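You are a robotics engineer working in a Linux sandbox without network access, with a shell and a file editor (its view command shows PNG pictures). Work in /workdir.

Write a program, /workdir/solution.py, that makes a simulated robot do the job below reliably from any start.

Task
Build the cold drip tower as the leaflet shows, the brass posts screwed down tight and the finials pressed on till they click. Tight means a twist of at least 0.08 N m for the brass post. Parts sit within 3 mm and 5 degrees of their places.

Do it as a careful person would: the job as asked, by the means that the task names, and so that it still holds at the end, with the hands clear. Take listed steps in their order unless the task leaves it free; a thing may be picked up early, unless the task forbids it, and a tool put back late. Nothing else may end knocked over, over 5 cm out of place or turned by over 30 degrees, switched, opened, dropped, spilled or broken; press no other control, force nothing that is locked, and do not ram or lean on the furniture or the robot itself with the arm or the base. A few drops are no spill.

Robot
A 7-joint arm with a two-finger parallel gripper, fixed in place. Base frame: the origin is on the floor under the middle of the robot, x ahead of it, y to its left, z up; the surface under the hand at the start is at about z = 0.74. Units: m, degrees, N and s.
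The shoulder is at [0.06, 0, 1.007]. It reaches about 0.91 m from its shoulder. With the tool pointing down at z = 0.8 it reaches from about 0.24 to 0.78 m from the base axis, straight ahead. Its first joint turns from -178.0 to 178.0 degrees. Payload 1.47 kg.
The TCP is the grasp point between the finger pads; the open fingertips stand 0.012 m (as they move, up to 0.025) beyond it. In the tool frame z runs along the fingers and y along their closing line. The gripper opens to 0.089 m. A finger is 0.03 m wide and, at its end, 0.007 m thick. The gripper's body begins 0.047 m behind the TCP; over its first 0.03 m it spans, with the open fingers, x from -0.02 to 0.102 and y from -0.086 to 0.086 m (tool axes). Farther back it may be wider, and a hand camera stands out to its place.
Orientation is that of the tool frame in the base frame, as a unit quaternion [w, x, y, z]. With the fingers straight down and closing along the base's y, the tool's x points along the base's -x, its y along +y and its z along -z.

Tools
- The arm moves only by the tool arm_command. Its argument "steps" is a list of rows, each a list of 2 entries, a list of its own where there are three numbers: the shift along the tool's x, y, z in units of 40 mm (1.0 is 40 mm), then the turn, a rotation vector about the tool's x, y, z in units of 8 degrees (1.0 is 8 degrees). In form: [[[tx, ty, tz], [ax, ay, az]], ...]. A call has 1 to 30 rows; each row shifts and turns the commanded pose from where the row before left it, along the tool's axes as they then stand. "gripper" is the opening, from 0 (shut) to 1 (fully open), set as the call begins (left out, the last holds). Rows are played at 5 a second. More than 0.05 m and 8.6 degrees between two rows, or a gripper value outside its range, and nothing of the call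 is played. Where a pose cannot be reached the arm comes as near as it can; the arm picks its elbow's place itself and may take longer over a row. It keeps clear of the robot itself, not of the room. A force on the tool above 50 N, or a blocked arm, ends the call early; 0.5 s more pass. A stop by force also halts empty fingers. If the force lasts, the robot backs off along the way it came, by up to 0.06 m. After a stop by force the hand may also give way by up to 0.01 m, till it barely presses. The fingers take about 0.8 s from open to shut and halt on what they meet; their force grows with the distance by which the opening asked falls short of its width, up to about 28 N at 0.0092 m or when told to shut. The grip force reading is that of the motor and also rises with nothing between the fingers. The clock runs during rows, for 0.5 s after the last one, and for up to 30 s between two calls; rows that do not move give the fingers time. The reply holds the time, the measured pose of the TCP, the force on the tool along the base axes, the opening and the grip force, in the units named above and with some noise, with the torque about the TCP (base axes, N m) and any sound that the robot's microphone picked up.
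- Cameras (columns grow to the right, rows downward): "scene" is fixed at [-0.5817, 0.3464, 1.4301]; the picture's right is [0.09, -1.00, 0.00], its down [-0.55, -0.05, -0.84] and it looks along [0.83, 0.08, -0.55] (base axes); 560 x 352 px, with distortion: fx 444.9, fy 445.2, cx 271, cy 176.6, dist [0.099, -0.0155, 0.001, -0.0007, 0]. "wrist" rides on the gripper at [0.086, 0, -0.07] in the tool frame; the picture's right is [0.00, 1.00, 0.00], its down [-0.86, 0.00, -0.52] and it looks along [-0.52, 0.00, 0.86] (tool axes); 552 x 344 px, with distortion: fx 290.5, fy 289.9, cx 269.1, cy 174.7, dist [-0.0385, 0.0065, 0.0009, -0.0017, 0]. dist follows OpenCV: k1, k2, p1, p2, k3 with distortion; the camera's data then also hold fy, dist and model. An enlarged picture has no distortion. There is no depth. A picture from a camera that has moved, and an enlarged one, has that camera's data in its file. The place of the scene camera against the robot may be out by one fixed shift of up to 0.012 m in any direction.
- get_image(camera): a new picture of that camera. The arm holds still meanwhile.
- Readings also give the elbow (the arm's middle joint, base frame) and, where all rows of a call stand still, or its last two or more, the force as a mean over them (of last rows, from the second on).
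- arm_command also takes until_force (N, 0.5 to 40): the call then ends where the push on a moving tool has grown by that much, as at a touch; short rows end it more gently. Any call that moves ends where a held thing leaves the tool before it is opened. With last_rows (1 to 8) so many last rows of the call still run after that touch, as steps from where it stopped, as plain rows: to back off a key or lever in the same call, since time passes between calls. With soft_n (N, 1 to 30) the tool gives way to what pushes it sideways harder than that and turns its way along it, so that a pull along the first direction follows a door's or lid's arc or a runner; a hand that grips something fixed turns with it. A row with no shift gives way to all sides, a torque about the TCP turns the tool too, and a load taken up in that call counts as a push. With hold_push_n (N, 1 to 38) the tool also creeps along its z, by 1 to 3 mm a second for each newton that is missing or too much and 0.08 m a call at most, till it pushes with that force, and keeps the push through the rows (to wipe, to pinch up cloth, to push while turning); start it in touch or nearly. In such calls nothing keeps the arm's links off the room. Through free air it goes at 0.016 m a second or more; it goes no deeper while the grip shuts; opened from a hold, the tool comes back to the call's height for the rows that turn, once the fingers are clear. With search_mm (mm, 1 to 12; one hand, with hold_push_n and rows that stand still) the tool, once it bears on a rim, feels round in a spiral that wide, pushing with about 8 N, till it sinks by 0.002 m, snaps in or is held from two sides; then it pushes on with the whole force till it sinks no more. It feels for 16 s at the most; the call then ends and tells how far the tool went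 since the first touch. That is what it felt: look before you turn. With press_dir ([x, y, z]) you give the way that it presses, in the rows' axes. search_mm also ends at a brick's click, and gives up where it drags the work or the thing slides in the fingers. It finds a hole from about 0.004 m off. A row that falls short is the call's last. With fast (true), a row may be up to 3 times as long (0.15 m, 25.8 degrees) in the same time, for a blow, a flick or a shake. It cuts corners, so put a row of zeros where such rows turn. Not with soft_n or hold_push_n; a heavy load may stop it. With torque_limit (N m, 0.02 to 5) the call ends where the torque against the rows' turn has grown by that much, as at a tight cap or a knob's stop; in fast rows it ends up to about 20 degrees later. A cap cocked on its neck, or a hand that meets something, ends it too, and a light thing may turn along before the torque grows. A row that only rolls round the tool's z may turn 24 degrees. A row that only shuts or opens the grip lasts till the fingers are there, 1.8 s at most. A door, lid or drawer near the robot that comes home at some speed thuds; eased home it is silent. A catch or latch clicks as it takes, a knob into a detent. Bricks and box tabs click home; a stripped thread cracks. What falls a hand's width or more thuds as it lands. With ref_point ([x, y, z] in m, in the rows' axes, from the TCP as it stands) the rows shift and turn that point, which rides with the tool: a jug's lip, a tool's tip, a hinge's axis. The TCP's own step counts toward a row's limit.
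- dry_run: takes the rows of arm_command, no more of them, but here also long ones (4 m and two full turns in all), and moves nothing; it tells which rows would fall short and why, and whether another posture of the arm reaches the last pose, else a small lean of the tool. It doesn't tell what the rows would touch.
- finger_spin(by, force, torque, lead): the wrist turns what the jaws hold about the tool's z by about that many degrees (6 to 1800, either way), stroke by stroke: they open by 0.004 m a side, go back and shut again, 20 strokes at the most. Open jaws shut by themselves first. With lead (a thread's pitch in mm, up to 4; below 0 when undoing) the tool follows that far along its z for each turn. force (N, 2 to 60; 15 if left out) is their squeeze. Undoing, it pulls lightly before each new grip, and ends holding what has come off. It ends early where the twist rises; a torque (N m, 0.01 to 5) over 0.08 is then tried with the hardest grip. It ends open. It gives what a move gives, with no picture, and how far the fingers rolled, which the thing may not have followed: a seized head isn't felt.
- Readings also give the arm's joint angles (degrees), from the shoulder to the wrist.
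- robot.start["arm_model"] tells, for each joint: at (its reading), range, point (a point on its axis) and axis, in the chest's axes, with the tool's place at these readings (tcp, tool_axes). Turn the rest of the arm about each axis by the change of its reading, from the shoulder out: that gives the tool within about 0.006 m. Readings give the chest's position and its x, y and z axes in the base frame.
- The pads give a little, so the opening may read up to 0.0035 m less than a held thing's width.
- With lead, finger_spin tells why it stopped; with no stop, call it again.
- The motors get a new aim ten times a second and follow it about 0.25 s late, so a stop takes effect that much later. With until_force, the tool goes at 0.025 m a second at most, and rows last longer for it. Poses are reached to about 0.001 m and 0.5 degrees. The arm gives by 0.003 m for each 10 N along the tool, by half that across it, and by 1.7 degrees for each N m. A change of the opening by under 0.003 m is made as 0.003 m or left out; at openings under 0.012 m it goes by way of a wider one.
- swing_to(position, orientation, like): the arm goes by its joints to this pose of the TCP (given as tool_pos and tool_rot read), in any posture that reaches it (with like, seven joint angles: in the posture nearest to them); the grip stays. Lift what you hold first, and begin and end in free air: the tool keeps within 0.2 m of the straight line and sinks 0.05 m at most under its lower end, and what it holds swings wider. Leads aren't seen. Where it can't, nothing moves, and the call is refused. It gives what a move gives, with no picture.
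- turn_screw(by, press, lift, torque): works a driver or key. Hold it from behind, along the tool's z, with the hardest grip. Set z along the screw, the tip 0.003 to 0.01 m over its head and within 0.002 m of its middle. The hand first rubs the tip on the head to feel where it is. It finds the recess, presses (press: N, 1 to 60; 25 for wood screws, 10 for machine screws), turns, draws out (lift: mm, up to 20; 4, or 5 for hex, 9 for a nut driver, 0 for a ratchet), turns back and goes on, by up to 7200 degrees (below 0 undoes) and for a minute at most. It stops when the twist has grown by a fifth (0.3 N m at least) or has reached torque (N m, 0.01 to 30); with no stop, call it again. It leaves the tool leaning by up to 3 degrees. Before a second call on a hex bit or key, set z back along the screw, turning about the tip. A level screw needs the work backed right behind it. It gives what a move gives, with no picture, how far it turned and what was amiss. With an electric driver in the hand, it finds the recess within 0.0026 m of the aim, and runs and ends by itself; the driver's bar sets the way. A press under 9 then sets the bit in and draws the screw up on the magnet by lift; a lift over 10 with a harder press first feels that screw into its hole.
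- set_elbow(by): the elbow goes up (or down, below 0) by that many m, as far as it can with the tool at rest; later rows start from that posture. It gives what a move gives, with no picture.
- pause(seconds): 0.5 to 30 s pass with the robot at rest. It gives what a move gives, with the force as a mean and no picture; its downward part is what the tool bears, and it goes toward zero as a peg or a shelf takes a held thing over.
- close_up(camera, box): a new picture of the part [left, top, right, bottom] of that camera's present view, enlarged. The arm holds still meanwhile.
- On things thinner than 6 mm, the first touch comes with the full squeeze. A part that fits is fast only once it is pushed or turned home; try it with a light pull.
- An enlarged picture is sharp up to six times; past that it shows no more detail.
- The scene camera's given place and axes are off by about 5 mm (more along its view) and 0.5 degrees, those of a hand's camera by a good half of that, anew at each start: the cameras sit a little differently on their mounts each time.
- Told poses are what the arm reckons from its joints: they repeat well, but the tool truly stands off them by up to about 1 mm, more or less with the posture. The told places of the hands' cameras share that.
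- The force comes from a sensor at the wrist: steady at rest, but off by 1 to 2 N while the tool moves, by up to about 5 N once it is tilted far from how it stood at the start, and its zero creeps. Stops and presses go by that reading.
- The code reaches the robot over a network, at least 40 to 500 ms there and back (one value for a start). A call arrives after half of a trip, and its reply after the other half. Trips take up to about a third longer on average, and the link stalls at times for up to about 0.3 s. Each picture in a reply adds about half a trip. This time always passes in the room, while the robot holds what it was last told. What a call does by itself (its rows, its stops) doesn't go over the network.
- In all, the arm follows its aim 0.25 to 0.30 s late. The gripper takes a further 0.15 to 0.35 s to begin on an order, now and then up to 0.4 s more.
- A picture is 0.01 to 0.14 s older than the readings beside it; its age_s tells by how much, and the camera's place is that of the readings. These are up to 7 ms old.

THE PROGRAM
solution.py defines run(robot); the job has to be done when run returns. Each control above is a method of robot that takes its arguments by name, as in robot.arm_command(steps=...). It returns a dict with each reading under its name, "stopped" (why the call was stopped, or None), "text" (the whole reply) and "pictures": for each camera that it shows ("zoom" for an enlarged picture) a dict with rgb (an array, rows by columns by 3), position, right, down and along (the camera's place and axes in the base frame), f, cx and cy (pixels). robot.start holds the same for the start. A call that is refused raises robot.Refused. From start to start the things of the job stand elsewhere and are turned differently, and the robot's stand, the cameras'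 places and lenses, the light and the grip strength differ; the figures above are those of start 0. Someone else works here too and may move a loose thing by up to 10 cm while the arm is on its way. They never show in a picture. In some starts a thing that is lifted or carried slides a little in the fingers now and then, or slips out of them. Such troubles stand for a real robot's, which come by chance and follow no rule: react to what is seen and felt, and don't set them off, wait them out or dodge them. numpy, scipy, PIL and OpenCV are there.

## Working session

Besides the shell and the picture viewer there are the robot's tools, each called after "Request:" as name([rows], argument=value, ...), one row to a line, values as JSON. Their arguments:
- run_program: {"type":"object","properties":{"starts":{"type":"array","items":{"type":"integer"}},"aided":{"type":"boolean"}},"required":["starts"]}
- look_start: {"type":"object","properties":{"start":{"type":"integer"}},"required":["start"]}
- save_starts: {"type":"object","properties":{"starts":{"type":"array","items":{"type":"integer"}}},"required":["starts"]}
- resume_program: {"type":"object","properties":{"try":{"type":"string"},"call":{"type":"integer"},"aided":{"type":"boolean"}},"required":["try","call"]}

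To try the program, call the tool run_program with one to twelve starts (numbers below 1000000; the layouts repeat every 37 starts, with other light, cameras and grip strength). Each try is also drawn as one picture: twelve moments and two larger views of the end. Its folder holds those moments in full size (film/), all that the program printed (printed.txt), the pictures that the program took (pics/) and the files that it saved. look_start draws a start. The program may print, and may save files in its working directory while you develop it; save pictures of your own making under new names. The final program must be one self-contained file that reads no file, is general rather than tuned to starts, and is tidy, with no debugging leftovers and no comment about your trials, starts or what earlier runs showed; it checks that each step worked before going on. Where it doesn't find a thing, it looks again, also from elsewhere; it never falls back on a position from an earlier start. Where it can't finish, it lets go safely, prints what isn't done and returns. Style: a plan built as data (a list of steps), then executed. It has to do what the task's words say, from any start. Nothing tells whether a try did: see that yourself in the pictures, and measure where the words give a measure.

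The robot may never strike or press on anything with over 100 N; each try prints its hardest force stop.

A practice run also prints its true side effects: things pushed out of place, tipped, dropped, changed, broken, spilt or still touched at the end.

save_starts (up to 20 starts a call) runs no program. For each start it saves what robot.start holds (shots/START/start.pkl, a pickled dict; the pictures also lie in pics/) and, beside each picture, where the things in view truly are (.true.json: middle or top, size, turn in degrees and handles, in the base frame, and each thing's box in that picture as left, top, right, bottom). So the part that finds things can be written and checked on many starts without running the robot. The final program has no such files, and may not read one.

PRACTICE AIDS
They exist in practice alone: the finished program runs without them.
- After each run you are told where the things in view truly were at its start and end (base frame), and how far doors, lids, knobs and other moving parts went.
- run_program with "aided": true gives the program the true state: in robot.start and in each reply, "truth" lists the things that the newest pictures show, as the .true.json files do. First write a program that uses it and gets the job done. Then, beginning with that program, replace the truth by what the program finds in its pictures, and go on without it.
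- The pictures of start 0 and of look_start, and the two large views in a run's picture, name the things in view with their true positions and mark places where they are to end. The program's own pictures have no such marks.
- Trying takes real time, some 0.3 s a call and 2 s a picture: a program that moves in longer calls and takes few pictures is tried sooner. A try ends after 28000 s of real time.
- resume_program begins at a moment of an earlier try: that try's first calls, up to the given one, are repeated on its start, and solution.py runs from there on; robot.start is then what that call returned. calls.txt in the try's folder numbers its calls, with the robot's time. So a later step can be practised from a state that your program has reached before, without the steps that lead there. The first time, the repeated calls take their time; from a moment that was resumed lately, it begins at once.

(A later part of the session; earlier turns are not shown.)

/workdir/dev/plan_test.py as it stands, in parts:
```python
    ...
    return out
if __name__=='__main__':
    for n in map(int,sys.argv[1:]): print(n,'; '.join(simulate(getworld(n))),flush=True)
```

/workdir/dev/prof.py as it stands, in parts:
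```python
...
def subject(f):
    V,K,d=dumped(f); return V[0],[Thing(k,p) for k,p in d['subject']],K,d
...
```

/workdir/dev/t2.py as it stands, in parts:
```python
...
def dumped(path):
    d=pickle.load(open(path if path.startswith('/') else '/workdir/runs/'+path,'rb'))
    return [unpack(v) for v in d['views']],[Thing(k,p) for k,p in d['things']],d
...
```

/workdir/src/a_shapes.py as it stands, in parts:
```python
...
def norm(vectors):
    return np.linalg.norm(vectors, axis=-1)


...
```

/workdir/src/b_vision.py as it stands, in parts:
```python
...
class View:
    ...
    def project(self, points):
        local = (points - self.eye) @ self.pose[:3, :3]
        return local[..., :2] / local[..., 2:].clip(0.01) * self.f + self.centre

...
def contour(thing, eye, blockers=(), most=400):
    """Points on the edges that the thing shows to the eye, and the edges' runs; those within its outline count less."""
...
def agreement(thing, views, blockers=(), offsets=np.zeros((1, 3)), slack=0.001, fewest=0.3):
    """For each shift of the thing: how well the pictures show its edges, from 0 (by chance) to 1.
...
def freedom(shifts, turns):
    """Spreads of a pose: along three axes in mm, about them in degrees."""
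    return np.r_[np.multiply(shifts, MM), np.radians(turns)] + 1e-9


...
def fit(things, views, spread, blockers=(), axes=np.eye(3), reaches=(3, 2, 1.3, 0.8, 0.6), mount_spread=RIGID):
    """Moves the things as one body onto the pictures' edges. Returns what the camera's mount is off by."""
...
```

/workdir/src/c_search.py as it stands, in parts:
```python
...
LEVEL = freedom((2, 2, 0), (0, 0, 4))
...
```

```bash
cd /workdir && cat src/g_build.py src/h_run.py dev/hooks.py dev/lg.sh dev/prof.py dev/mv.py dev/t2.py
```

```text
class Job(Workplace):
    """The actions of the plan, and what to do when one of them goes wrong."""

    def goal(self, step):
        corner = np.eye(4) if step.corner is None else CORNERS[step.corner]
        return Thing(step.kind, self.base.pose @ corner @ shift(step.height * MM * Z))

    def part(self, step):
        """The part that an earlier step has put where this one works."""
        return next(part for put, part in self.done.items() if (put.kind, put.corner) == (step.kind, step.corner))

    def in_place(self, thing, step):
        goal = self.goal(step)
        off = (thing.pose[:3, 3] - goal.pose[:3, 3]) / MM
        turned = min(angle(thing.pose[:3, 0], twin[:3, 0]) for twin in twins(goal)) if goal.shape.period else 0
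        return (norm(off[:2]) < 3 and -3.5 < off[2] < step.proud + 3
                and max(turned, angle(thing.pose[:3, 2], Z)) < 4 + step.proud)

    # ---- close looks

    def sighting(self, step, views, others):
        """The part as the views show it at or over its place, or None."""
        part = self.goal(step)
        rises = np.outer(np.arange(-2, step.depth + 6), MM * Z)
        values = agreement(part, views, others, rises, 0.0015) - 3 * norm(rises)
        part.pose = shift(rises[values.argmax()]) @ part.pose
        fit([part], views, freedom((0.7, 0.7, 2), (1.5, 1.5, 1.5)), others)
        value = agreement(part, views, others)[0]
        log('   sighting', step.kind, round(value, 2), (part.pose[:3, 3] - self.goal(step).pose[:3, 3]) * 1000, round(angle(part.pose[:3, 2], Z), 1))  #DEV
        return part if value > FAINT else None

    def check_part(self, step, part):
        """Withdraws and makes sure that the part has stayed in its place."""
        self.withdraw()
        view = self.hand.view([part])
        seen = self.sighting(step, [view], self.besides(part))
        show(f'check', view, [seen or part], self)  #DEV
        if not (seen and self.in_place(seen, step)):
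            raise self.surprise(part.middle, f"the {step.kind} isn't seen in its place")
        part.pose = shift(seen.pose[:3, 3] - part.pose[:3, 3]) @ part.pose

    def seat(self, step):
        """The part's place, corrected by a close look at the tower there."""
        goal, tower = self.goal(step), self.tower
        under = [thing for thing in tower if thing.kind == step.onto and norm((thing.middle - goal.middle)[:2]) < 0.02]
        for thing in under:
            goal.pose[:2, 3] = (goal.pose[:2, 3] + thing.pose[:2, 3]) / 2
        view = self.hand.view([goal], 0.025)
        seen = [copy(thing) for thing in tower]
        others = self.besides(*tower)
        fit(seen, [view], freedom((1.5, 1.5, 0), (0, 0, 0.7)), others)
        values = [agreement(thing, [view], others + seen, fewest=0.2)[0] for thing in seen]
        goal.pose = seen[0].pose @ inverse(tower[0].pose) @ goal.pose
        log('   seat', np.sort(values)[:-4:-1], (goal.middle - self.goal(step).middle) * 1000)  #DEV
        show('seat', view, seen, self, others + seen)  #DEV
        if max(values) < SEEN:
            raise self.surprise(self.base.middle, "the tower isn't seen where it was")
        return goal

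    def measure_hold(self):
        """Whether the part is seen in the fingers; it may have slid along the pads or swung between them."""
        tool, held = self.hand.tool, self.held
        view, pads = self.hand.view([held]), tool @ shift((fingertip(self.hold.width) - 0.008) * Z)
        slides = grid((-0.016, -0.016), (0.016, 0.016), 0.0015, 0) @ np.array([tool[:3, 0], tool[:3, 2], tool[:3, 1]])
        rough = []
        for swing in range(-30, 31, 5):
            trial = Thing(held.kind, pads @ turn(Y, swing) @ inverse(pads) @ held.pose)
            values = agreement(trial, [view], (), slides, 0.0015) - 4 * norm(slides) - 0.002 * abs(swing)
            rough.append((values.max(), Thing(held.kind, shift(slides[values.argmax()]) @ trial.pose)))
        trials = [copy(held), max(rough, key=lambda match: match[0])[1]]
        for trial, spread in zip(trials, (0.6, 2)):
            fit([trial], [view], spread * freedom((1, 0.4, 1), (1, 2, 1)), axes=tool[:3, :3])
        values = np.array([agreement(trial, [view])[0] - 10 * norm(trial.middle - held.middle)
                           - 0.003 * norm(rotation_vector(trial.pose, held.pose)) for trial in trials]) - [0, 0.02]
        best = trials[values.argmax()]
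        log('   in hand', values, [(((t.middle - held.middle) @ tool[:3, :3] * 1000).round(1).tolist(), Rotation.from_matrix(tool[:3, :3].T @ t.pose[:3, :3] @ held.pose[:3, :3].T @ tool[:3, :3]).as_rotvec(degrees=True).round(1).tolist()) for t in trials])  #DEV
        show('hand', view, [best], self, [])  #DEV
        if found := agreement(best, [view])[0] > FAINT:
            held.pose, self.hold = best.pose, Hold(inverse(best.pose) @ tool, self.hold.width, self.hold.wide)
        return found

    def release_pose(self, target):
        """The tool's pose, turned least from the present one, that has the held part as the target is."""
        poses = twins(target)
        if not target.shape.period:
            lean = Rotation.align_vectors(target.pose[:3, 2], self.held.pose[:3, 2])[0].as_matrix()
            poses[:, :3, :3] = lean @ self.held.pose[:3, :3]
        return min(poses @ self.hold.pose, key=lambda tool: norm(rotation_vector(self.hand.tool, tool)))

    # ---- taking and leaving

    def close_in(self, tool):
        hover = tool @ shift(-BACK_OFF * Z)
        self.slide(hover)
        self.refuge = hover
        if self.feel(tool, TOUCH, 0.005) > 0.003:
            raise self.surprise(tool[:3, 3], "the fingers met something on their way")
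        self.slide(tool)

    def pick(self, way):
        thing, hold, hand = way.source, way.hold, self.hand
        self.travel(way.grasp @ shift(-BACK_OFF * Z), hold.wide)
        view = hand.view([thing], 0.02)
        found = self.confirm(thing, [view])
        show(f'pick', view, [thing], self)  #DEV
        if not found:
            raise self.surprise(thing.middle, f"the {thing.kind} isn't seen where it was")
        tools = twins(thing) @ hold.pose
        grasp = min(tools, key=lambda tool: norm(rotation_vector(way.grasp, tool)))
        if np.isinf(Planner(self.arm, self.things).costs(grasp[None], hold, thing)[0]):
            raise Trouble(f"the {thing.kind} needs another hold")
        self.close_in(grasp)
        hand.grip(0)
        log('   gripped', round(hand.opening, 4), hold.width, hand.reading['force'])  #DEV
        if not -0.005 < hand.opening - hold.width < 0.002:
            hand.grip(hold.wide)
            raise self.surprise(thing.middle, f"the fingers didn't close on the {thing.kind} as meant")
        self.forget(thing)
        self.held, self.hold, self.refuge = Thing(thing.kind, hand.tool @ inverse(hold.pose)), hold, None
        self.faults = 0
        self.move([[hand.tool, shift(0.025 * Z) @ hand.tool]], stride=0.006)

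    def let_go(self, pose):
        """Opens the fingers; the part is then taken to rest in that pose."""
        part, self.held = Thing(self.held.kind, pose), None
        self.things.append(part)
        self.hand.grip(self.hold.wide)
        self.refuge = self.hand.tool @ shift(-BACK_OFF * Z)
        return part

    def park(self, target, release):
        self.travel(shift(0.03 * Z) @ release)
        self.measure_hold()
        release = self.release_pose(target)
        self.slide(shift(0.02 * Z) @ release)
        if self.feel(shift(-0.008 * Z) @ release, TOUCH) > 0.014:
            raise self.surprise(target.middle, "something lies where the part was to rest")
        self.let_go(target.pose)
        self.withdraw()

    def set_aside(self):
        """Lays what is held on a free part of the table: at rest if the hold allows it, else as it is held."""
        planner, held = Planner(self.arm, self.things), self.held
        places = planner.parkings(held.kind, self.top)
        lowest = np.r_[held.middle[:2], held.skin[:, 2].min()]
        as_held = [Thing(held.kind, shift(np.r_[place.middle[:2], TABLE + rise] - lowest) @ held.pose)
                   for place in places[:1] + places[-1:] for rise in (0, 0.005)]
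        way = planner.transfer([None], [self.hold], places) or planner.transfer([None], [self.hold], as_held)
        if not way:
            raise Trouble(f"there is no room to lay the {held.kind} down")
        self.park(way.target, way.release)

    def insert(self, step, release):
        hand, over = self.hand, shift((step.depth + 5) * MM * Z)
        self.travel(shift(0.022 * Z) @ over @ release)
        for _ in range(2):
            if not self.measure_hold():
                raise Trouble(f"the {step.kind} isn't seen clearly in the fingers")
            goal, planned = self.seat(step), release
            release = self.release_pose(goal)
            self.slide(over @ release, 0.01)
            if norm(release[:3, 3] - planned[:3, 3]) < 0.003:
                break
        self.refuge, beyond = hand.tool, shift(-0.005 * Z) @ release
        proud = self.feel(beyond, TOUCH, 0.003) / MM - 5
        log('   touch', round(proud, 1), (hand.tool[:3, 3] - release[:3, 3]) * 1000, hand.reading['force'], hand.reading['stopped'])  #DEV
        if proud > step.depth - 3 > step.proud:
            hand.call("arm_command", steps=[hand.STILL] * 5, hold_push_n=8, search_mm=4,
                      press_dir=(-hand.tool[2, :3]).tolist())
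            self.check_grip()
            proud = (hand.tool[2, 3] - release[2, 3]) / MM
            log('   searched', round(proud, 1), (hand.tool[:3, 3] - release[:3, 3]) * 1000, hand.reading['force'], hand.reading['stopped'])  #DEV
        for force in (12, 20):
            if step.proud + 1.5 < proud < step.depth - 3:
                proud = self.feel(shift((release[2, 3] - 0.01 - hand.tool[2, 3]) * Z) @ hand.tool, force, 0.003) / MM - 10
                log('   pushed', round(proud, 1), (hand.tool[:3, 3] - release[:3, 3]) * 1000, hand.reading['force'], hand.reading['stopped'])  #DEV
        if not -4 < proud < step.proud + 1.5:
            raise Trouble(f"the {step.kind} didn't go home")
        return self.let_go(shift(np.clip(proud, 0, step.proud) * MM * Z) @ goal.pose)

    def reach(self, part, hold):
        """Hovers over a part of the tower; returns the tool's pose for that hold."""
        tool = Planner(self.arm, self.things).station(part, hold)[1]
        if tool is None:
            raise self.surprise(part.middle, f"there is no room for the hand at the {part.kind}")
        self.travel(tool @ shift(-BACK_OFF * Z), hold.wide)
        return tool

    # ---- the actions of the plan

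    def put(self, step):
        if self.held and (self.faults > 1 or self.held.kind != step.kind):
            self.set_aside()
        for part in self.loose(step.kind):
            if self.in_place(part, step):
                return part
        for _ in range(3):
            goal, sources = self.goal(step), [None] if self.held else self.loose(step.kind)
            if not sources:
                raise self.surprise(self.base.middle, f"no {step.kind} is found")
            planner = Planner(self.arm, self.things)
            way = planner.way(sources, [self.hold] if self.held else holds(step.kind), goal,
                              planner.parkings(step.kind, self.top))
            log('  way', round(way.cost, 2), 'to goal' if way.target is goal else 'to parking', 'tilts', [t is not None and round(angle(t[:3, 2], -Z)) for t in (way.grasp, way.release)], way.hold.width)  #DEV
            if not self.held:
                self.pick(way)
            if way.target is goal:
                part = self.insert(step, way.release)
                self.check_part(step, part)
                return part
            self.park(way.target, way.release)
        raise Trouble(f"the {step.kind} can't be turned the right way up")

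    def screw(self, step):
        post, hold, hand = self.part(step), Hold.of(GRIPS[step.kind][0]), self.hand
        tool = self.reach(post, hold)
        tool[:2, 3] = self.seat(step).middle[:2]
        self.close_in(tool)
        for _ in range(3):
            reply = hand.call("finger_spin", by=1800, lead=1.25, torque=TIGHT, force=20)
            hand.asked = None
            log('   spin', reply['stopped'], (hand.tool[:3, 3] - tool[:3, 3]) * 1000, reply.get('fingers rolled'))  #DEV
            if tight := "rose to the torque" in reply["text"]:
                break
        hand.grip(hold.wide)
        self.refuge = hand.tool @ shift(-BACK_OFF * Z)
        if not tight:
            raise self.surprise(post.middle, "the post doesn't get tight")
        self.check_part(step, post)
        return post

    def press(self, step):
        finial, hand = self.part(step), self.hand
        tool = self.reach(finial, Hold.of(Grip(at(finial.shape.height / MM + 8), 0, 0, 0)))
        self.close_in(tool)
        if self.feel(shift(-0.016 * Z) @ tool, TOUCH, 0.002) < 0.002:
            raise self.surprise(finial.middle, "the fingertips didn't meet the finial")
        log('   on finial', round((hand.tool[2, 3] - fingertip(0) - self.goal(step).pose[2, 3] - finial.shape.height) * 1000, 1))  #DEV
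        for push in ({"steps": [hand.STILL] * 8, "hold_push_n": 24}, {"steps": [hand.STILL] * 8, "hold_push_n": 38},
                     {"steps": [[[0, 0, 0.025], [0, 0, 0]]] * 2 + [hand.STILL] * 3}):
            reply = hand.call("arm_command", **push)
            log('   pressed', round((hand.tool[2, 3] - fingertip(0) - self.goal(step).pose[2, 3] - finial.shape.height) * 1000, 1), hand.reading['force'])  #DEV
            if norm(reply["force"]) < 12:
                raise self.surprise(finial.middle, "the fingertips slid off the finial")
            if "snap" in reply["text"]:
                break
        self.check_part(step, finial)
        return finial

    # ---- carrying out the plan

    def take_stock(self, step, views, centre, radius):
        """Brings all that the views show up to date; the step's part is looked for at its place first."""
        self.check_things(views)
        goal = self.goal(step)
        if in_sight(goal, views, []) > 1.2:
            for thing in self.things[:]:
                if thing.kind == step.kind and norm(thing.middle - goal.middle) < 0.04:
                    self.forget(thing)
            if self.lacking(step.kind) and (part := self.sighting(step, views, self.things)):
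                self.things.append(part)
        self.search(KINDS, views, centre, radius)
        dump(f'again{self.hand.calls}', views, self)  #DEV

    def look_again(self, step):
        """Looks round the place in doubt and, if the step's part isn't found there, over the whole table."""
        centre, self.doubt = self.doubt, None
        self.take_stock(step, self.views_round(centre, (22, 0, -22), self.wide_view), centre, 0.25)
        if self.lacking(step.kind):
            self.surveys += 1
            self.take_stock(step, self.survey(7 * (self.surveys % 3 - 1)), self.arm.foot, 0.95)

    def inspect(self):
        """Looks at the finished tower; a part that has left its place counts as not put."""
        views = self.views_round(self.base.middle + 0.16 * Z, (50, 35, 20), lambda: self.hand.view(self.tower))
        dump('final', views, self)  #DEV
        self.check_things(views)

    def carry_out(self, plan):
        attempts = Counter()
        while step := next((step for step in plan if step not in self.done), None):
            attempts[step] += 1
            if attempts[step] > ATTEMPTS:
                return
            log('STEP', describe(step), 't', self.hand.reading['t'], 'real', round(time.time() - _T0), 'calls', self.hand.calls)  #DEV
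            try:
                self.withdraw()
                if self.doubt is not None:
                    self.look_again(step)
                if all(earlier in self.done for earlier in plan[:plan.index(step)]):
                    self.done[step] = getattr(self, step.action)(step)
                if len(self.done) == len(plan):
                    self.inspect()
            except Trouble as trouble:
                print(f"Trying to {describe(step)}: {trouble}.")
                log('TROUBLE', trouble)  #DEV
                self.faults += 1
            save(self)  #DEV

    def stand_clear(self):
        """Lets go of what is held, on the table or else on what is below, and takes the hand away."""
        with suppress(Trouble):
            if self.held:
                self.set_aside()
        with suppress(Trouble):
            if self.held:
                self.feel(shift((TABLE - self.hand.tool[2, 3]) * Z) @ self.hand.tool, TOUCH)
                self.let_go(self.held.pose)
            self.withdraw()


def run(robot):
    job = Job(robot)
    try:
        job.begin()
        save(job)  #DEV
        job.carry_out(PLAN)
    except Trouble as trouble:
        print(f"Can't begin: {trouble}.")
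    job.stand_clear()
    left = [describe(step) for step in PLAN if step not in job.done]
    print(f"Not done: {'; '.join(left)}." if left else "The tower is built.")
    log('END', left[:1], 'real', round(time.time() - _T0), 'cpu', round(time.process_time()), 'rss', resource.getrusage(resource.RUSAGE_SELF).ru_maxrss // 1024)  #DEV


import pickle, time, resource, os
np.set_printoptions(precision=2, suppress=True, linewidth=200)
_T0 = time.time()
_LOG = open('log.txt', 'w')
_N = [0]
_NAMES = {'amber flask': 'flask', 'steel sieve': 'sieve', 'china spreader': 'spreader', 'drip valve': 'valve', 'walnut lid': 'lid', 'brass finial': 'finial'}
def log(*a): print(*a, file=_LOG, flush=True)
def packview(v): return dict(png=cv2.imencode('.png', v.rgb)[1], f=v.f, centre=v.centre, told=v.told, pose=v.pose, open=np.packbits(v.open))
def dump(name, views, job, **more):
    pickle.dump(dict(views=[packview(v) for v in views], things=[(t.kind, t.pose) for t in job.things], mount=job.hand.mount,
                     corners=job.top.corners, colour=job.top.colour, start={k: v for k, v in job.hand.robot.start.items() if k != 'pictures'},
                     held=job.held and (job.held.kind, job.held.pose), tool=job.hand.tool, truth=job.hand.reading.get('truth'),
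                     done=[(tuple(s), job.things.index(t)) for s, t in job.done.items()], **more), open(f'{name}.pkl', 'wb'))
def show(name, view, things, job, blockers=None):
    _N[0] += 1
    os.makedirs('v', exist_ok=True)
    name = f'v/{_N[0]:03d}_{name}_{things[0].kind.replace(" ", "")}'
    dump(name, [view], job, subject=[(t.kind, t.pose) for t in things])
    m = view.rgb.copy()
    for t in things:
        P, W = contour(t, view.eye, job.besides() if blockers is None else blockers)
        for u in view.project(P)[::2]:
            if np.abs(u).max() < 5000: cv2.circle(m, tuple(np.int32(u * 16)), 8, (255, 0, 255), -1, cv2.LINE_AA, 4)
        near = [k for k in job.hand.reading.get('truth') or [] if _NAMES.get(k['name'], k['name']) == t.kind and 'centre' in k]
        if near and name.count('seat') == 0:
            k = min(near, key=lambda k: norm(k['centre'] - t.middle))
            log('      truth-est', name, (k['centre'] - t.middle) * 1000, 'tilt', k.get('tilt'), round(angle(t.pose[:3, 2], Z), 1))
    cv2.imwrite(name + '.jpg', m[..., ::-1])
def save(job):
    os.makedirs('s', exist_ok=True)
    pickle.dump(dict(things=[(t.kind, t.pose) for t in job.things], mount=job.hand.mount, corners=job.top.corners, colour=job.top.colour,
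                     held=job.held and (job.held.kind, job.held.pose), hold=job.hold and (job.hold.pose, job.hold.width, job.hold.wide), doubt=job.doubt, refuge=job.refuge,
                     start=job.hand.robot.start, calls=job.hand.calls,
                     done=[(tuple(s), job.things.index(t)) for s, t in job.done.items()]), open(f's/{job.hand.calls}.pkl', 'wb'))
def restore(robot, path):
    d = pickle.load(open(path, 'rb'))
    now = robot.start
    class R:
        start, Refused = d['start'], robot.Refused
        def __getattr__(s, k): return getattr(robot, k)
    job = Job(R())
    job.hand.reading = {**d['start'], **now}
    job.hand.mount, job.hand.calls = d['mount'], d['calls']
    job.top = Tabletop.__new__(Tabletop); job.top.corners, job.top.colour = d['corners'], d['colour']
    job.things = [Thing(k, p) for k, p in d['things']]
    job.done = {Step(*s): job.things[i] for s, i in d['done']}
    job.held, job.hold, job.doubt, job.refuge = d['held'] and Thing(*d['held']), d['hold'] and Hold(*d['hold']), d['doubt'], d['refuge']
    job.hand.call('pause', seconds=0.5)
    return job
#!/bin/bash
# lg.sh RUN [from-pattern] [n]
grep -v "^ search\|slide miss\|^joint\|^elbow\|^chest\|^strokes\|^stopped\|^fing\|^open\|^ft_\|truth-est" /workdir/runs/$1/log.txt | sed -n "/${2:-.}/,\$p" | sed 's/stopped in row [0-9]*: the force on the tool changed.*/F/; s/  */ /g; s/0000000[0-9]*//' | cut -c1-190 | head -${3:-60}
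exec(open('/workdir/dev/t2.py').read())
import glob
def subject(f):
    V,K,d=dumped(f); return V[0],[Thing(k,p) for k,p in d['subject']],K,d
def unwrap(view,t,R=16,z0=-5,z1=34,k=14):
    """picture laid on the plane through the axis, square to the eye"""
    a=t.pose[:3,2]; o=t.pose[:3,3]; s=unit(np.cross(a,view.eye-o))
    r,z=np.meshgrid(np.arange(-R,R,1/k),np.arange(z1,z0,-1/k))
    m=cv2.remap(view.rgb,np.float32(view.project(o+r[...,None]*MM*s+z[...,None]*MM*a)),None,cv2.INTER_CUBIC)
    for x in range(-R//5*5,R,5):
        for y in range(z0//5*5,z1,5): cv2.circle(m,(int((x+R)*k),int((z1-y)*k)),1,(0,255,0) if x and y else (255,0,0),-1)
    return m
import sys,glob,cv2,numpy as np
# mv.py cols width files...
cols,w=int(sys.argv[1]),int(sys.argv[2]); fs=sys.argv[3:]; h=w*344//552
ims=[]
for f in fs:
    m=cv2.resize(cv2.imread(f),(w,h),interpolation=cv2.INTER_AREA); t=f.split('start')[-1].replace('/v/',':')[:-4]
    cv2.putText(m,t,(3,12),0,.4,(0,0,0),3); cv2.putText(m,t,(3,12),0,.4,(0,255,255),1); ims.append(m)
while len(ims)%cols: ims.append(ims[0]*0)
cv2.imwrite('/tmp/m.png',np.vstack([np.hstack(ims[i:i+cols]) for i in range(0,len(ims),cols)]))
import sys,pickle,time,os,resource
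os.environ['OPENBLAS_NUM_THREADS']='1'
sys.path.insert(0,'/workdir')
from mont import mont
for f in sorted(x[:-3] for x in os.listdir('/workdir/src') if x.endswith('.py')): exec(compile(open(f'/workdir/src/{f}.py').read(),f,'exec'))
np.set_printoptions(precision=4, suppress=True, linewidth=200)
NAMES={'amber flask':'flask','steel sieve':'sieve','china spreader':'spreader','drip valve':'valve','walnut lid':'lid','brass finial':'finial','valve holder':'cup','peg board':'rack'}
def mkview(v,M=np.eye(4)):
    T=v['told']
    return View(dict(rgb=cv2.imdecode(v['png'],1),f=v['f'],cx=v['centre'][0],cy=v['centre'][1],position=T[:3,3],right=T[:3,0],down=T[:3,1],along=T[:3,2]),v['tool'],v['opening'],M)
def load(n,M=np.eye(4)):
    d=pickle.load(open(f'/workdir/runs/012_start{n}/data.pkl','rb'))
    return [mkview(v,M) for v in d['views']],[mkview(v,M) for v in d['cal']],list(d['truth'].values())
def draw(view,things,blockers=None,col=(255,0,255),k=1):
    m=cv2.resize(np.uint8(view.rgb),None,fx=k,fy=k,interpolation=cv2.INTER_CUBIC)
    o=cv2.resize(np.uint8(view.open),None,fx=k,fy=k)==0; m[o]=m[o]//2+np.uint8([0,0,60])
    for t in things:
        P,W=contour(t,view.eye,things if blockers is None else blockers)
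        for u in (view.project(P)+.5)*k-.5:
            if np.abs(u).max()<5000: cv2.circle(m,tuple(np.int32(u*16)),8,col,-1,cv2.LINE_AA,4)
    return m
def rss(): return resource.getrusage(resource.RUSAGE_SELF).ru_maxrss//1024
STARTS=[38,2,41,42,45,9,14]
def world(n):
    c=pickle.load(open(f'/workdir/runs/012_start{n}/cal.pkl','rb'))
    V,C,T=load(n,c['M'])
    return V,C,T,[Thing(k,p) for k,p in c['things']]
def crop(view,things,centre,half=0.06,size=300,**k):
    m=draw(view,things,**k); u=view.project(np.array([centre]))[0]; r=int(half/view.pixel_size(np.array(centre)))
    m=cv2.getRectSubPix(m,(2*r,2*r),tuple(map(float,u)))
    return cv2.resize(m,(size,size),interpolation=cv2.INTER_CUBIC)
def seeing(V,p): return [v for v in V if (0<v.project(np.array([p]))[0]).all() and (v.project(np.array([p]))[0]<v.rgb.shape[1::-1]).all()]
class FakeRobot:
    class Refused(Exception): pass
    def __init__(s,n): s.start=pickle.load(open(f'/workdir/shots/{n}/start.pkl','rb'))
def fakeview(h,tool,opening=0):
    c=tool@h.camera; L=h.lens
    return View(dict(rgb=np.zeros_like(L['rgb']),f=L['f'],cx=L['cx'],cy=L['cy'],position=c[:3,3],right=c[:3,0],down=c[:3,1],along=c[:3,2]),tool,opening,np.eye(4))

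def log(*a): print(*a)
def dump(*a,**k): pass
def unpack(d):
    v=View.__new__(View); v.rgb=cv2.imdecode(d['png'],1); v.f,v.centre,v.told,v.pose=d['f'],d['centre'],d['told'],d['pose']; v.fields={}
    v.open=np.unpackbits(d['open'])[:v.rgb.shape[0]*v.rgb.shape[1]].reshape(v.rgb.shape[:2])>0
    return v
def dumped(path):
    d=pickle.load(open(path if path.startswith('/') else '/workdir/runs/'+path,'rb'))
    return [unpack(v) for v in d['views']],[Thing(k,p) for k,p in d['things']],d
def offline(path,n=0):
    V,K,d=dumped(path); r=FakeRobot(n); r.start={**r.start,**d['start']}; w=globals().get('Job',Workplace)(r); w.top=Tabletop(V); w.things=K; w.hand.mount=d['mount']
    return w,V,d
def show(*a,**k): pass
def save(*a,**k): pass
```

```bash
cd /workdir && ls runs | tail -30; ls runs/015_start3/v | grep jpg | head -100 | tr '\n' ' '; python3 dev/mv.py 4 400 $(ls runs/015_start3/v/*hand*.jpg | head -24)
```

```text
011_start1
011_start5
011_start8
012_start13
012_start14
012_start2
012_start3
012_start38
012_start41
012_start42
012_start45
012_start7
012_start9
013_start0
013_start1
013_start10
013_start11
013_start3
013_start5
013_start6
013_start7
013_start8
014_start0
014_start3
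015_start0
015_start11
015_start3
015_start5
015_start6
015_start7
001_pick_brasspost.jpg 002_hand_brasspost.jpg 003_seat_base.jpg 004_check_brasspost.jpg 005_seat_base.jpg 006_check_brasspost.jpg 007_pick_brasspost.jpg 008_hand_brasspost.jpg 009_seat_base.jpg 010_check_brasspost.jpg 011_seat_base.jpg 012_check_brasspost.jpg 013_pick_brasspost.jpg 014_hand_brasspost.jpg 015_seat_base.jpg 016_check_brasspost.jpg 017_seat_base.jpg 018_check_brasspost.jpg 019_pick_flask.jpg 020_pick_flask.jpg 021_hand_flask.jpg 022_seat_base.jpg 023_check_flask.jpg 024_pick_walnutyoke.jpg 025_hand_walnutyoke.jpg 026_seat_base.jpg 027_check_walnutyoke.jpg 028_pick_brewcylinder.jpg 029_hand_brewcylinder.jpg 030_seat_base.jpg 031_check_brewcylinder.jpg 032_pick_sieve.jpg 033_hand_sieve.jpg 034_seat_base.jpg 035_check_sieve.jpg 036_pick_spreader.jpg 037_hand_spreader.jpg 038_seat_base.jpg 039_check_spreader.jpg 040_pick_blackpost.jpg 041_hand_blackpost.jpg 042_seat_base.jpg 043_check_blackpost.jpg 044_pick_blackpost.jpg 045_hand_blackpost.jpg 046_seat_base.jpg 047_check_blackpost.jpg 048_pick_blackpost.jpg 049_hand_blackpost.jpg 050_seat_base.jpg 051_check_blackpost.jpg 052_pick_mapleyoke.jpg 053_hand_mapleyoke.jpg 054_seat_base.jpg 055_check_mapleyoke.jpg 056_pick_finial.jpg 057_hand_finial.jpg 058_seat_base.jpg 059_check_finial.jpg 060_check_finial.jpg 061_pick_finial.jpg 062_hand_finial.jpg 063_seat_base.jpg 064_check_finial.jpg 065_check_finial.jpg 066_pick_finial.jpg 067_hand_finial.jpg 068_seat_base.jpg 069_hand_finial.jpg 070_hand_finial.jpg 071_seat_base.jpg 072_hand_finial.jpg 073_pick_finial.jpg 074_hand_finial.jpg 075_seat_base.jpg 076_hand_finial.jpg 077_seat_base.jpg 078_hand_finial.jpg 079_pick_finial.jpg 080_pick_finial.jpg 081_hand_finial.jpg 082_seat_base.jpg 083_check_finial.jpg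 084_check_finial.jpg 085_pick_valve.jpg 086_pick_valve.jpg 087_hand_valve.jpg 088_seat_base.jpg 089_check_valve.jpg 090_pick_watercylinder.jpg 091_pick_watercylinder.jpg 092_hand_watercylinder.jpg 093_seat_base.jpg 094_check_watercylinder.jpg 095_pick_lid.jpg 096_hand_lid.jpg 097_seat_base.jpg 098_hand_lid.jpg 099_seat_base.jpg 100_check_lid.jpg 
```

View /tmp/m.png

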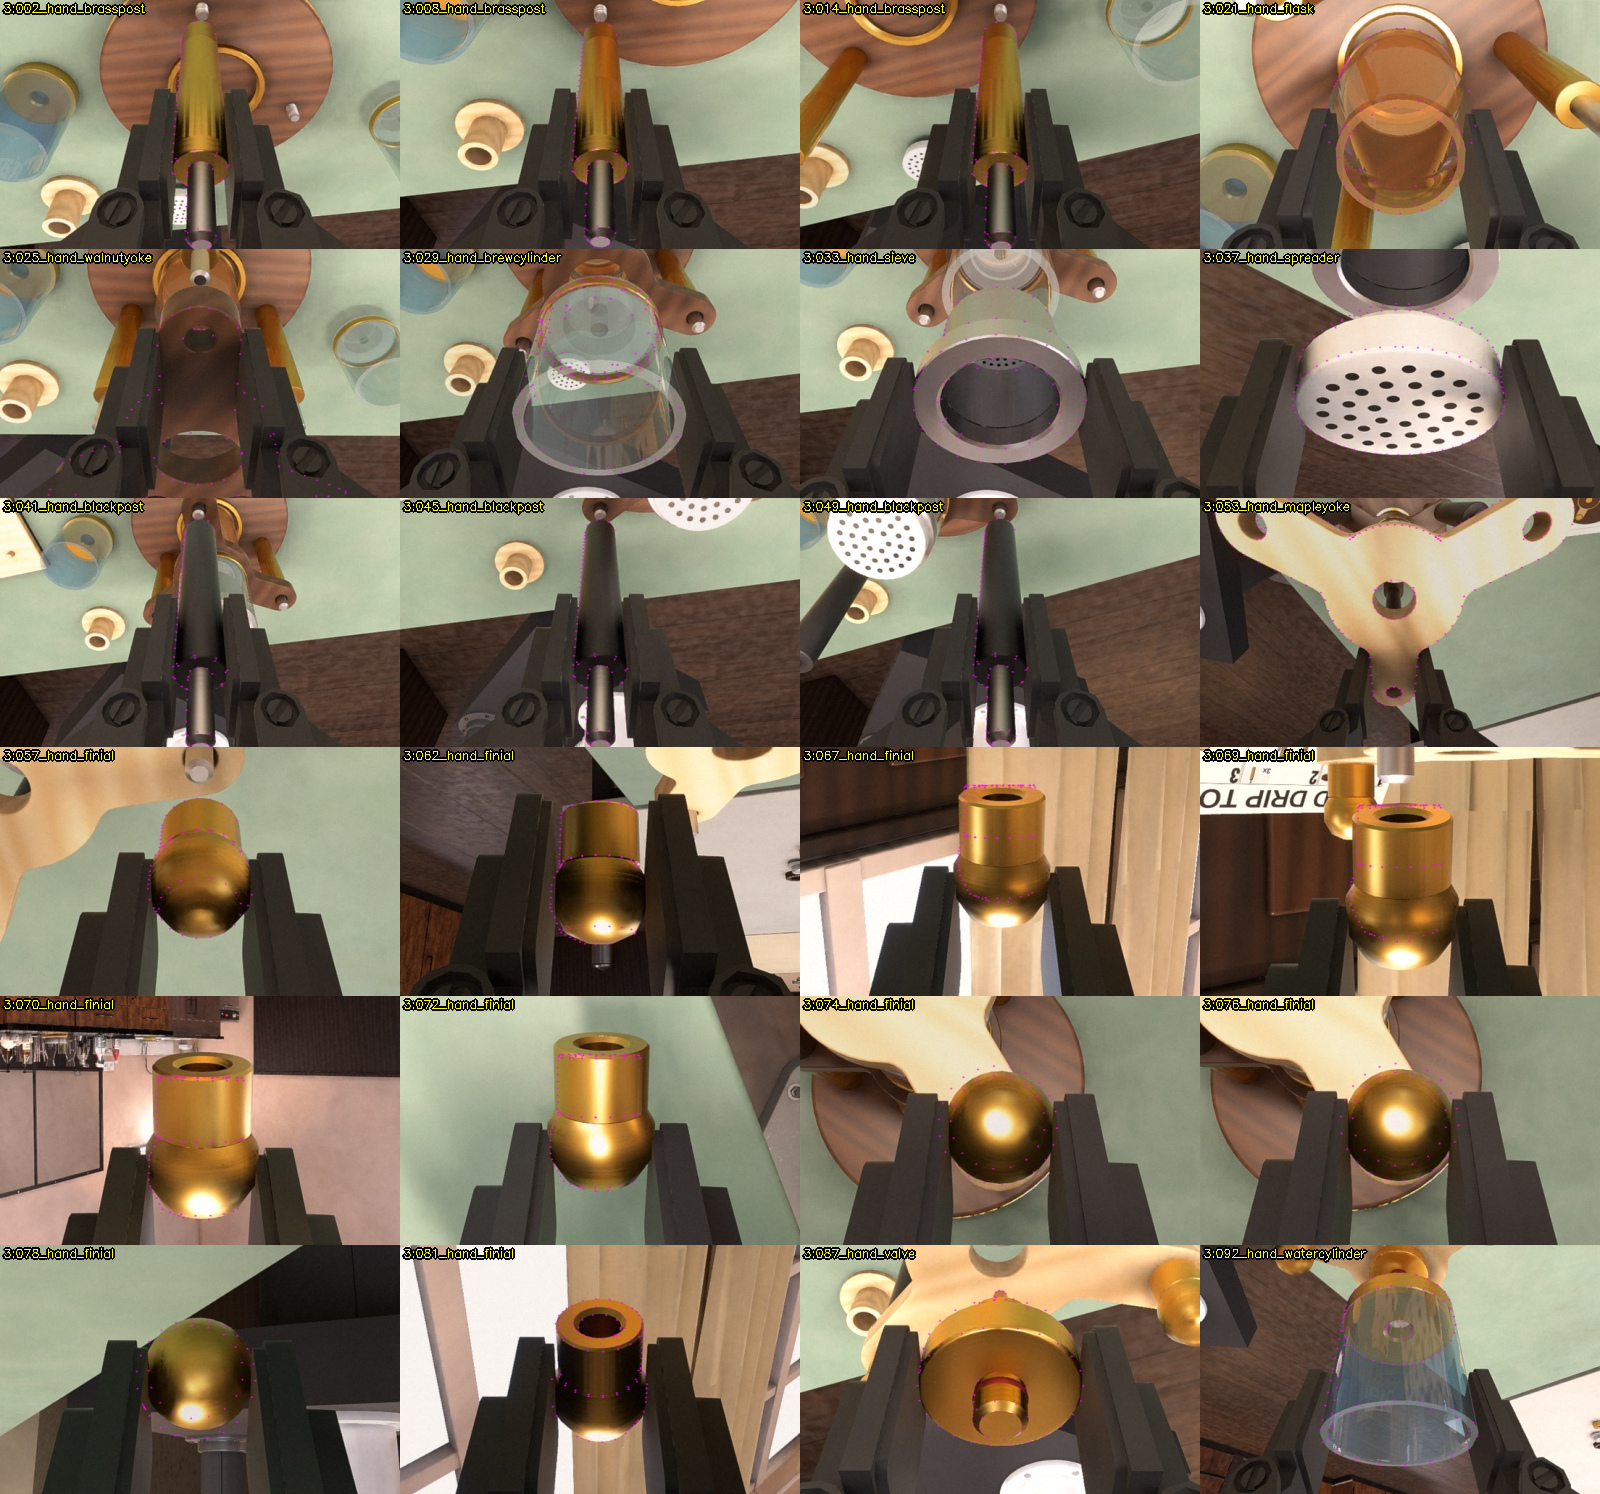

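```bash
cd /workdir && cat > /tmp/a.py <<'E'
exec(open('/workdir/dev/prof.py').read())
fs=['002_hand_brasspost','025_hand_walnutyoke','029_hand_brewcylinder','053_hand_mapleyoke','024_pick_walnutyoke','027_check_walnutyoke']
ims=[]
for f in fs:
    v,S,K,d=subject(f'015_start3/v/{f}.pkl')
    m=v.rgb.copy(); m=np.uint8(255*(m/255.)**0.6)
    cs,_=cv2.findContours(np.uint8(v.open),cv2.RETR_LIST,cv2.CHAIN_APPROX_NONE)
    cv2.drawContours(m,cs,-1,(255,0,0),1)
    ims.append(cv2.resize(m,(660,412)))
cv2.imwrite('/tmp/m.png',np.vstack([np.hstack(ims[i:i+2]) for i in (0,2,4)])[...,::-1])
E
python3 /tmp/a.py
```

```text
(no output)
```

View /tmp/m.png

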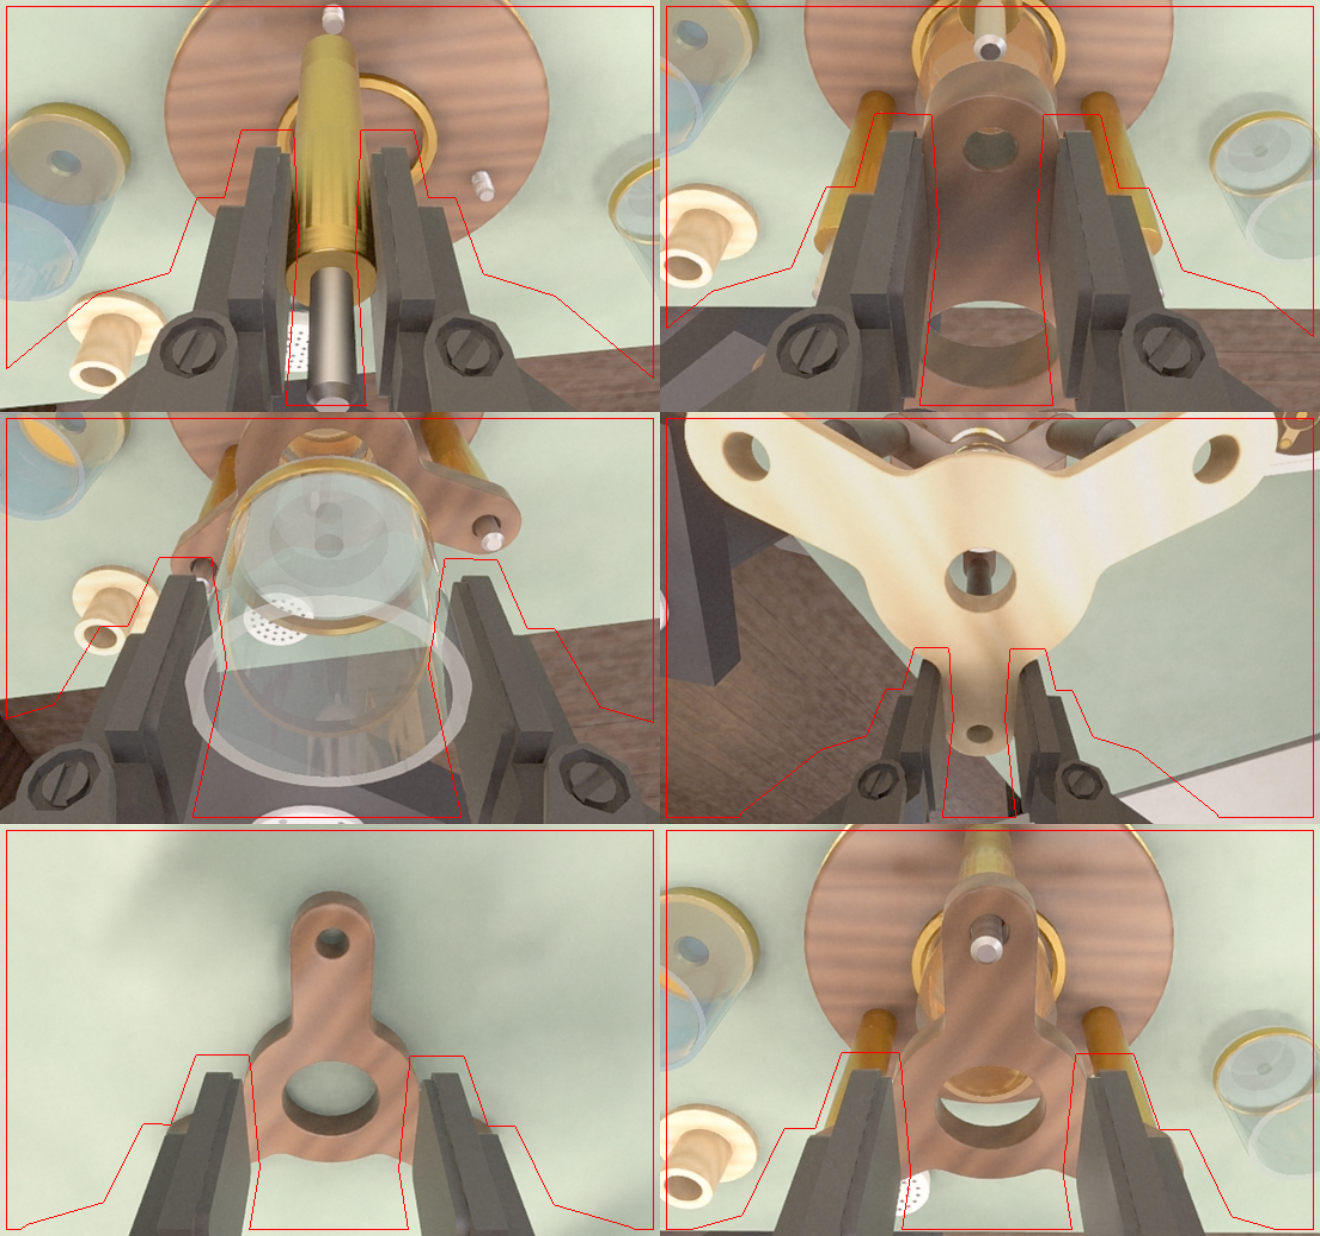

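```bash
cd /workdir && cat > /tmp/a.py <<'E'
exec(open('/workdir/dev/prof.py').read())
for n in (3,6,7):
    V,K,d=dumped(f'015_start{n}/final.pkl')
    T=d['truth']; b=[k for k in K if k.kind=='base'][0]
    print(n,b.pose[:3,3])
    for k in T:
        if 'centre' in k and k['centre'][2]>0.77 and norm(np.array(k['centre'][:2])-b.pose[:2,3])<0.08:
            if n==3 or k['name'] in('walnut lid','steel sieve','water cylinder','china spreader','brew cylinder','amber flask','drip valve'): print('  ',k['name'],((np.array(k['centre'])-b.pose[:3,3])*1000).round(1),k.get('size'),k.get('tilt'))
print(T[0])
E
python3 /tmp/a.py; for n in 3 6 7; do grep -h "touch\|sighting" runs/015_start$n/log.txt | grep -A1 touch | grep -v "^--" | paste - - | sed 's/stopped in row[^\t]*//; s/  */ /g' | awk -F'\t' '{split($1,a," "); print a[2], $2}' | cut -c1-80 > /tmp/l$n; done; paste /tmp/l3 /tmp/l6 /tmp/l7 | sed 's/sighting //g' | column -t -s$'\t'
```

```text
3 [0.4591 0.2621 0.74  ]
   black post [ 16.9 -60.1 188. ] [0.018, 0.018, 0.128] 0
   black post [ 42.9  43.9 188. ] [0.018, 0.018, 0.128] 0
   black post [-61.1  14.9 188. ] [0.018, 0.018, 0.128] 0
   walnut yoke [  3.9 -15.1 118. ] [0.132, 0.119, 0.012] 0
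   maple yoke [ 10.9  10.9 235. ] [0.132, 0.119, 0.012] 0
   amber flask [-1.1  0.9 60. ] [0.056, 0.056, 0.072] 0
   brew cylinder [  0.9   0.9 144. ] [0.054, 0.054, 0.069] 0
   steel sieve [  0.9   0.9 166. ] [0.054, 0.054, 0.043] 0
   china spreader [  0.9   0.9 188. ] [0.048, 0.048, 0.017] 0
   drip valve [ -0.1  -0.1 236. ] [0.038, 0.038, 0.049] 0
   water cylinder [ -0.1   0.9 284. ] [0.058, 0.058, 0.068] 0
   walnut lid [ -0.1   1.9 326. ] [0.058, 0.058, 0.029] 0
   brass post [42.9 43.9 80. ] [0.018, 0.018, 0.111] 0
   brass finial [ 16.9 -60.1 256. ] [0.021, 0.021, 0.029] 0
   brass post [ 16.9 -60.1  80. ] [0.018, 0.018, 0.111] 0
   brass finial [-61.1  14.9 256. ] [0.021, 0.021, 0.029] 0
6 [ 0.4594 -0.0903  0.74  ]
   amber flask [ 0.6  0.3 60. ] [0.056, 0.056, 0.072] 0
   brew cylinder [  0.6   0.3 144. ] [0.054, 0.054, 0.069] 0
   steel sieve [  1.6   0.3 166. ] [0.054, 0.054, 0.043] 0
   china spreader [  0.6   0.3 188. ] [0.048, 0.048, 0.017] 0
   drip valve [  1.6   0.3 236. ] [0.038, 0.038, 0.049] 0
   water cylinder [  1.6   1.3 284. ] [0.058, 0.058, 0.068] 0
   walnut lid [  2.6   0.3 326. ] [0.058, 0.058, 0.029] 0
7 [ 0.4102 -0.1399  0.74  ]
   amber flask [-1.2 -0.1 60. ] [0.056, 0.056, 0.072] 0
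   brew cylinder [  0.8  -1.1 144. ] [0.054, 0.054, 0.069] 0
   steel sieve [  1.8  -1.1 166. ] [0.054, 0.054, 0.043] 0
   china spreader [  0.8  -0.1 188. ] [0.048, 0.048, 0.017] 0
   drip valve [ -0.2  -0.1 236. ] [0.038, 0.038, 0.049] 0
   water cylinder [  0.8  -0.1 284. ] [0.058, 0.058, 0.068] 0
   walnut lid [  1.8  -1.1 326. ] [0.058, 0.058, 0.029] 0
{'name': 'black post', 'centre': [0.471, -0.14, 0.928], 'size': [0.018, 0.018, 0.128], 'yaw': -136.0, 'tilt': 0, 'foot_top_z': [0.864, 0.992]}bash: column: command not found
```

```bash
cd /workdir && cat > dev/ov.py <<'E'
exec(open('/workdir/dev/prof.py').read())
def overlay(f,size=440,refit=True,gamma=0.6):
    v,S,K,d=subject(f); t=S[0]
    if refit:
        fit([t],[v],LEVEL if '_pick_' in f else freedom((1,1,1),(1,1,1)))
    u=v.project(t.skin); c=(u.min(0)+u.max(0))/2; r=np.ptp(u,axis=0).max()*0.56; k=size/(2*r)
    M=np.array([[k,0,size/2-k*c[0]],[0,k,size/2-k*c[1]]])
    m=cv2.warpAffine(np.uint8(255*(v.rgb/255.)**gamma),M,(size,size),flags=cv2.INTER_CUBIC)
    P,W=contour(t,v.eye,[],2000)
    for p in v.project(P)*k+M[:,2]: cv2.circle(m,tuple(np.int32(p*16)),10,(255,0,255),-1,cv2.LINE_AA,4)
    cv2.putText(m,f.split('start')[1][:-4]+' %.2f'%agreement(t,[v])[0],(3,12),0,.4,(0,0,255),1)
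    return m
def sheet(ims,cols):
    while len(ims)%cols: ims.append(ims[0]*0)
    cv2.imwrite('/tmp/m.png',np.vstack([np.hstack(ims[i:i+cols]) for i in range(0,len(ims),cols)])[...,::-1])
if __name__=='__main__' and len(sys.argv)>1:
    sheet([overlay(os.path.abspath(f)) for f in sys.argv[1:]],3)
E
python3 dev/ov.py runs/015_start{3,6,7}/v/*pick_lid.pkl runs/015_start{3,7}/v/*hand_lid.pkl 2>&1 | tail -3
```

```text
(no output)
```

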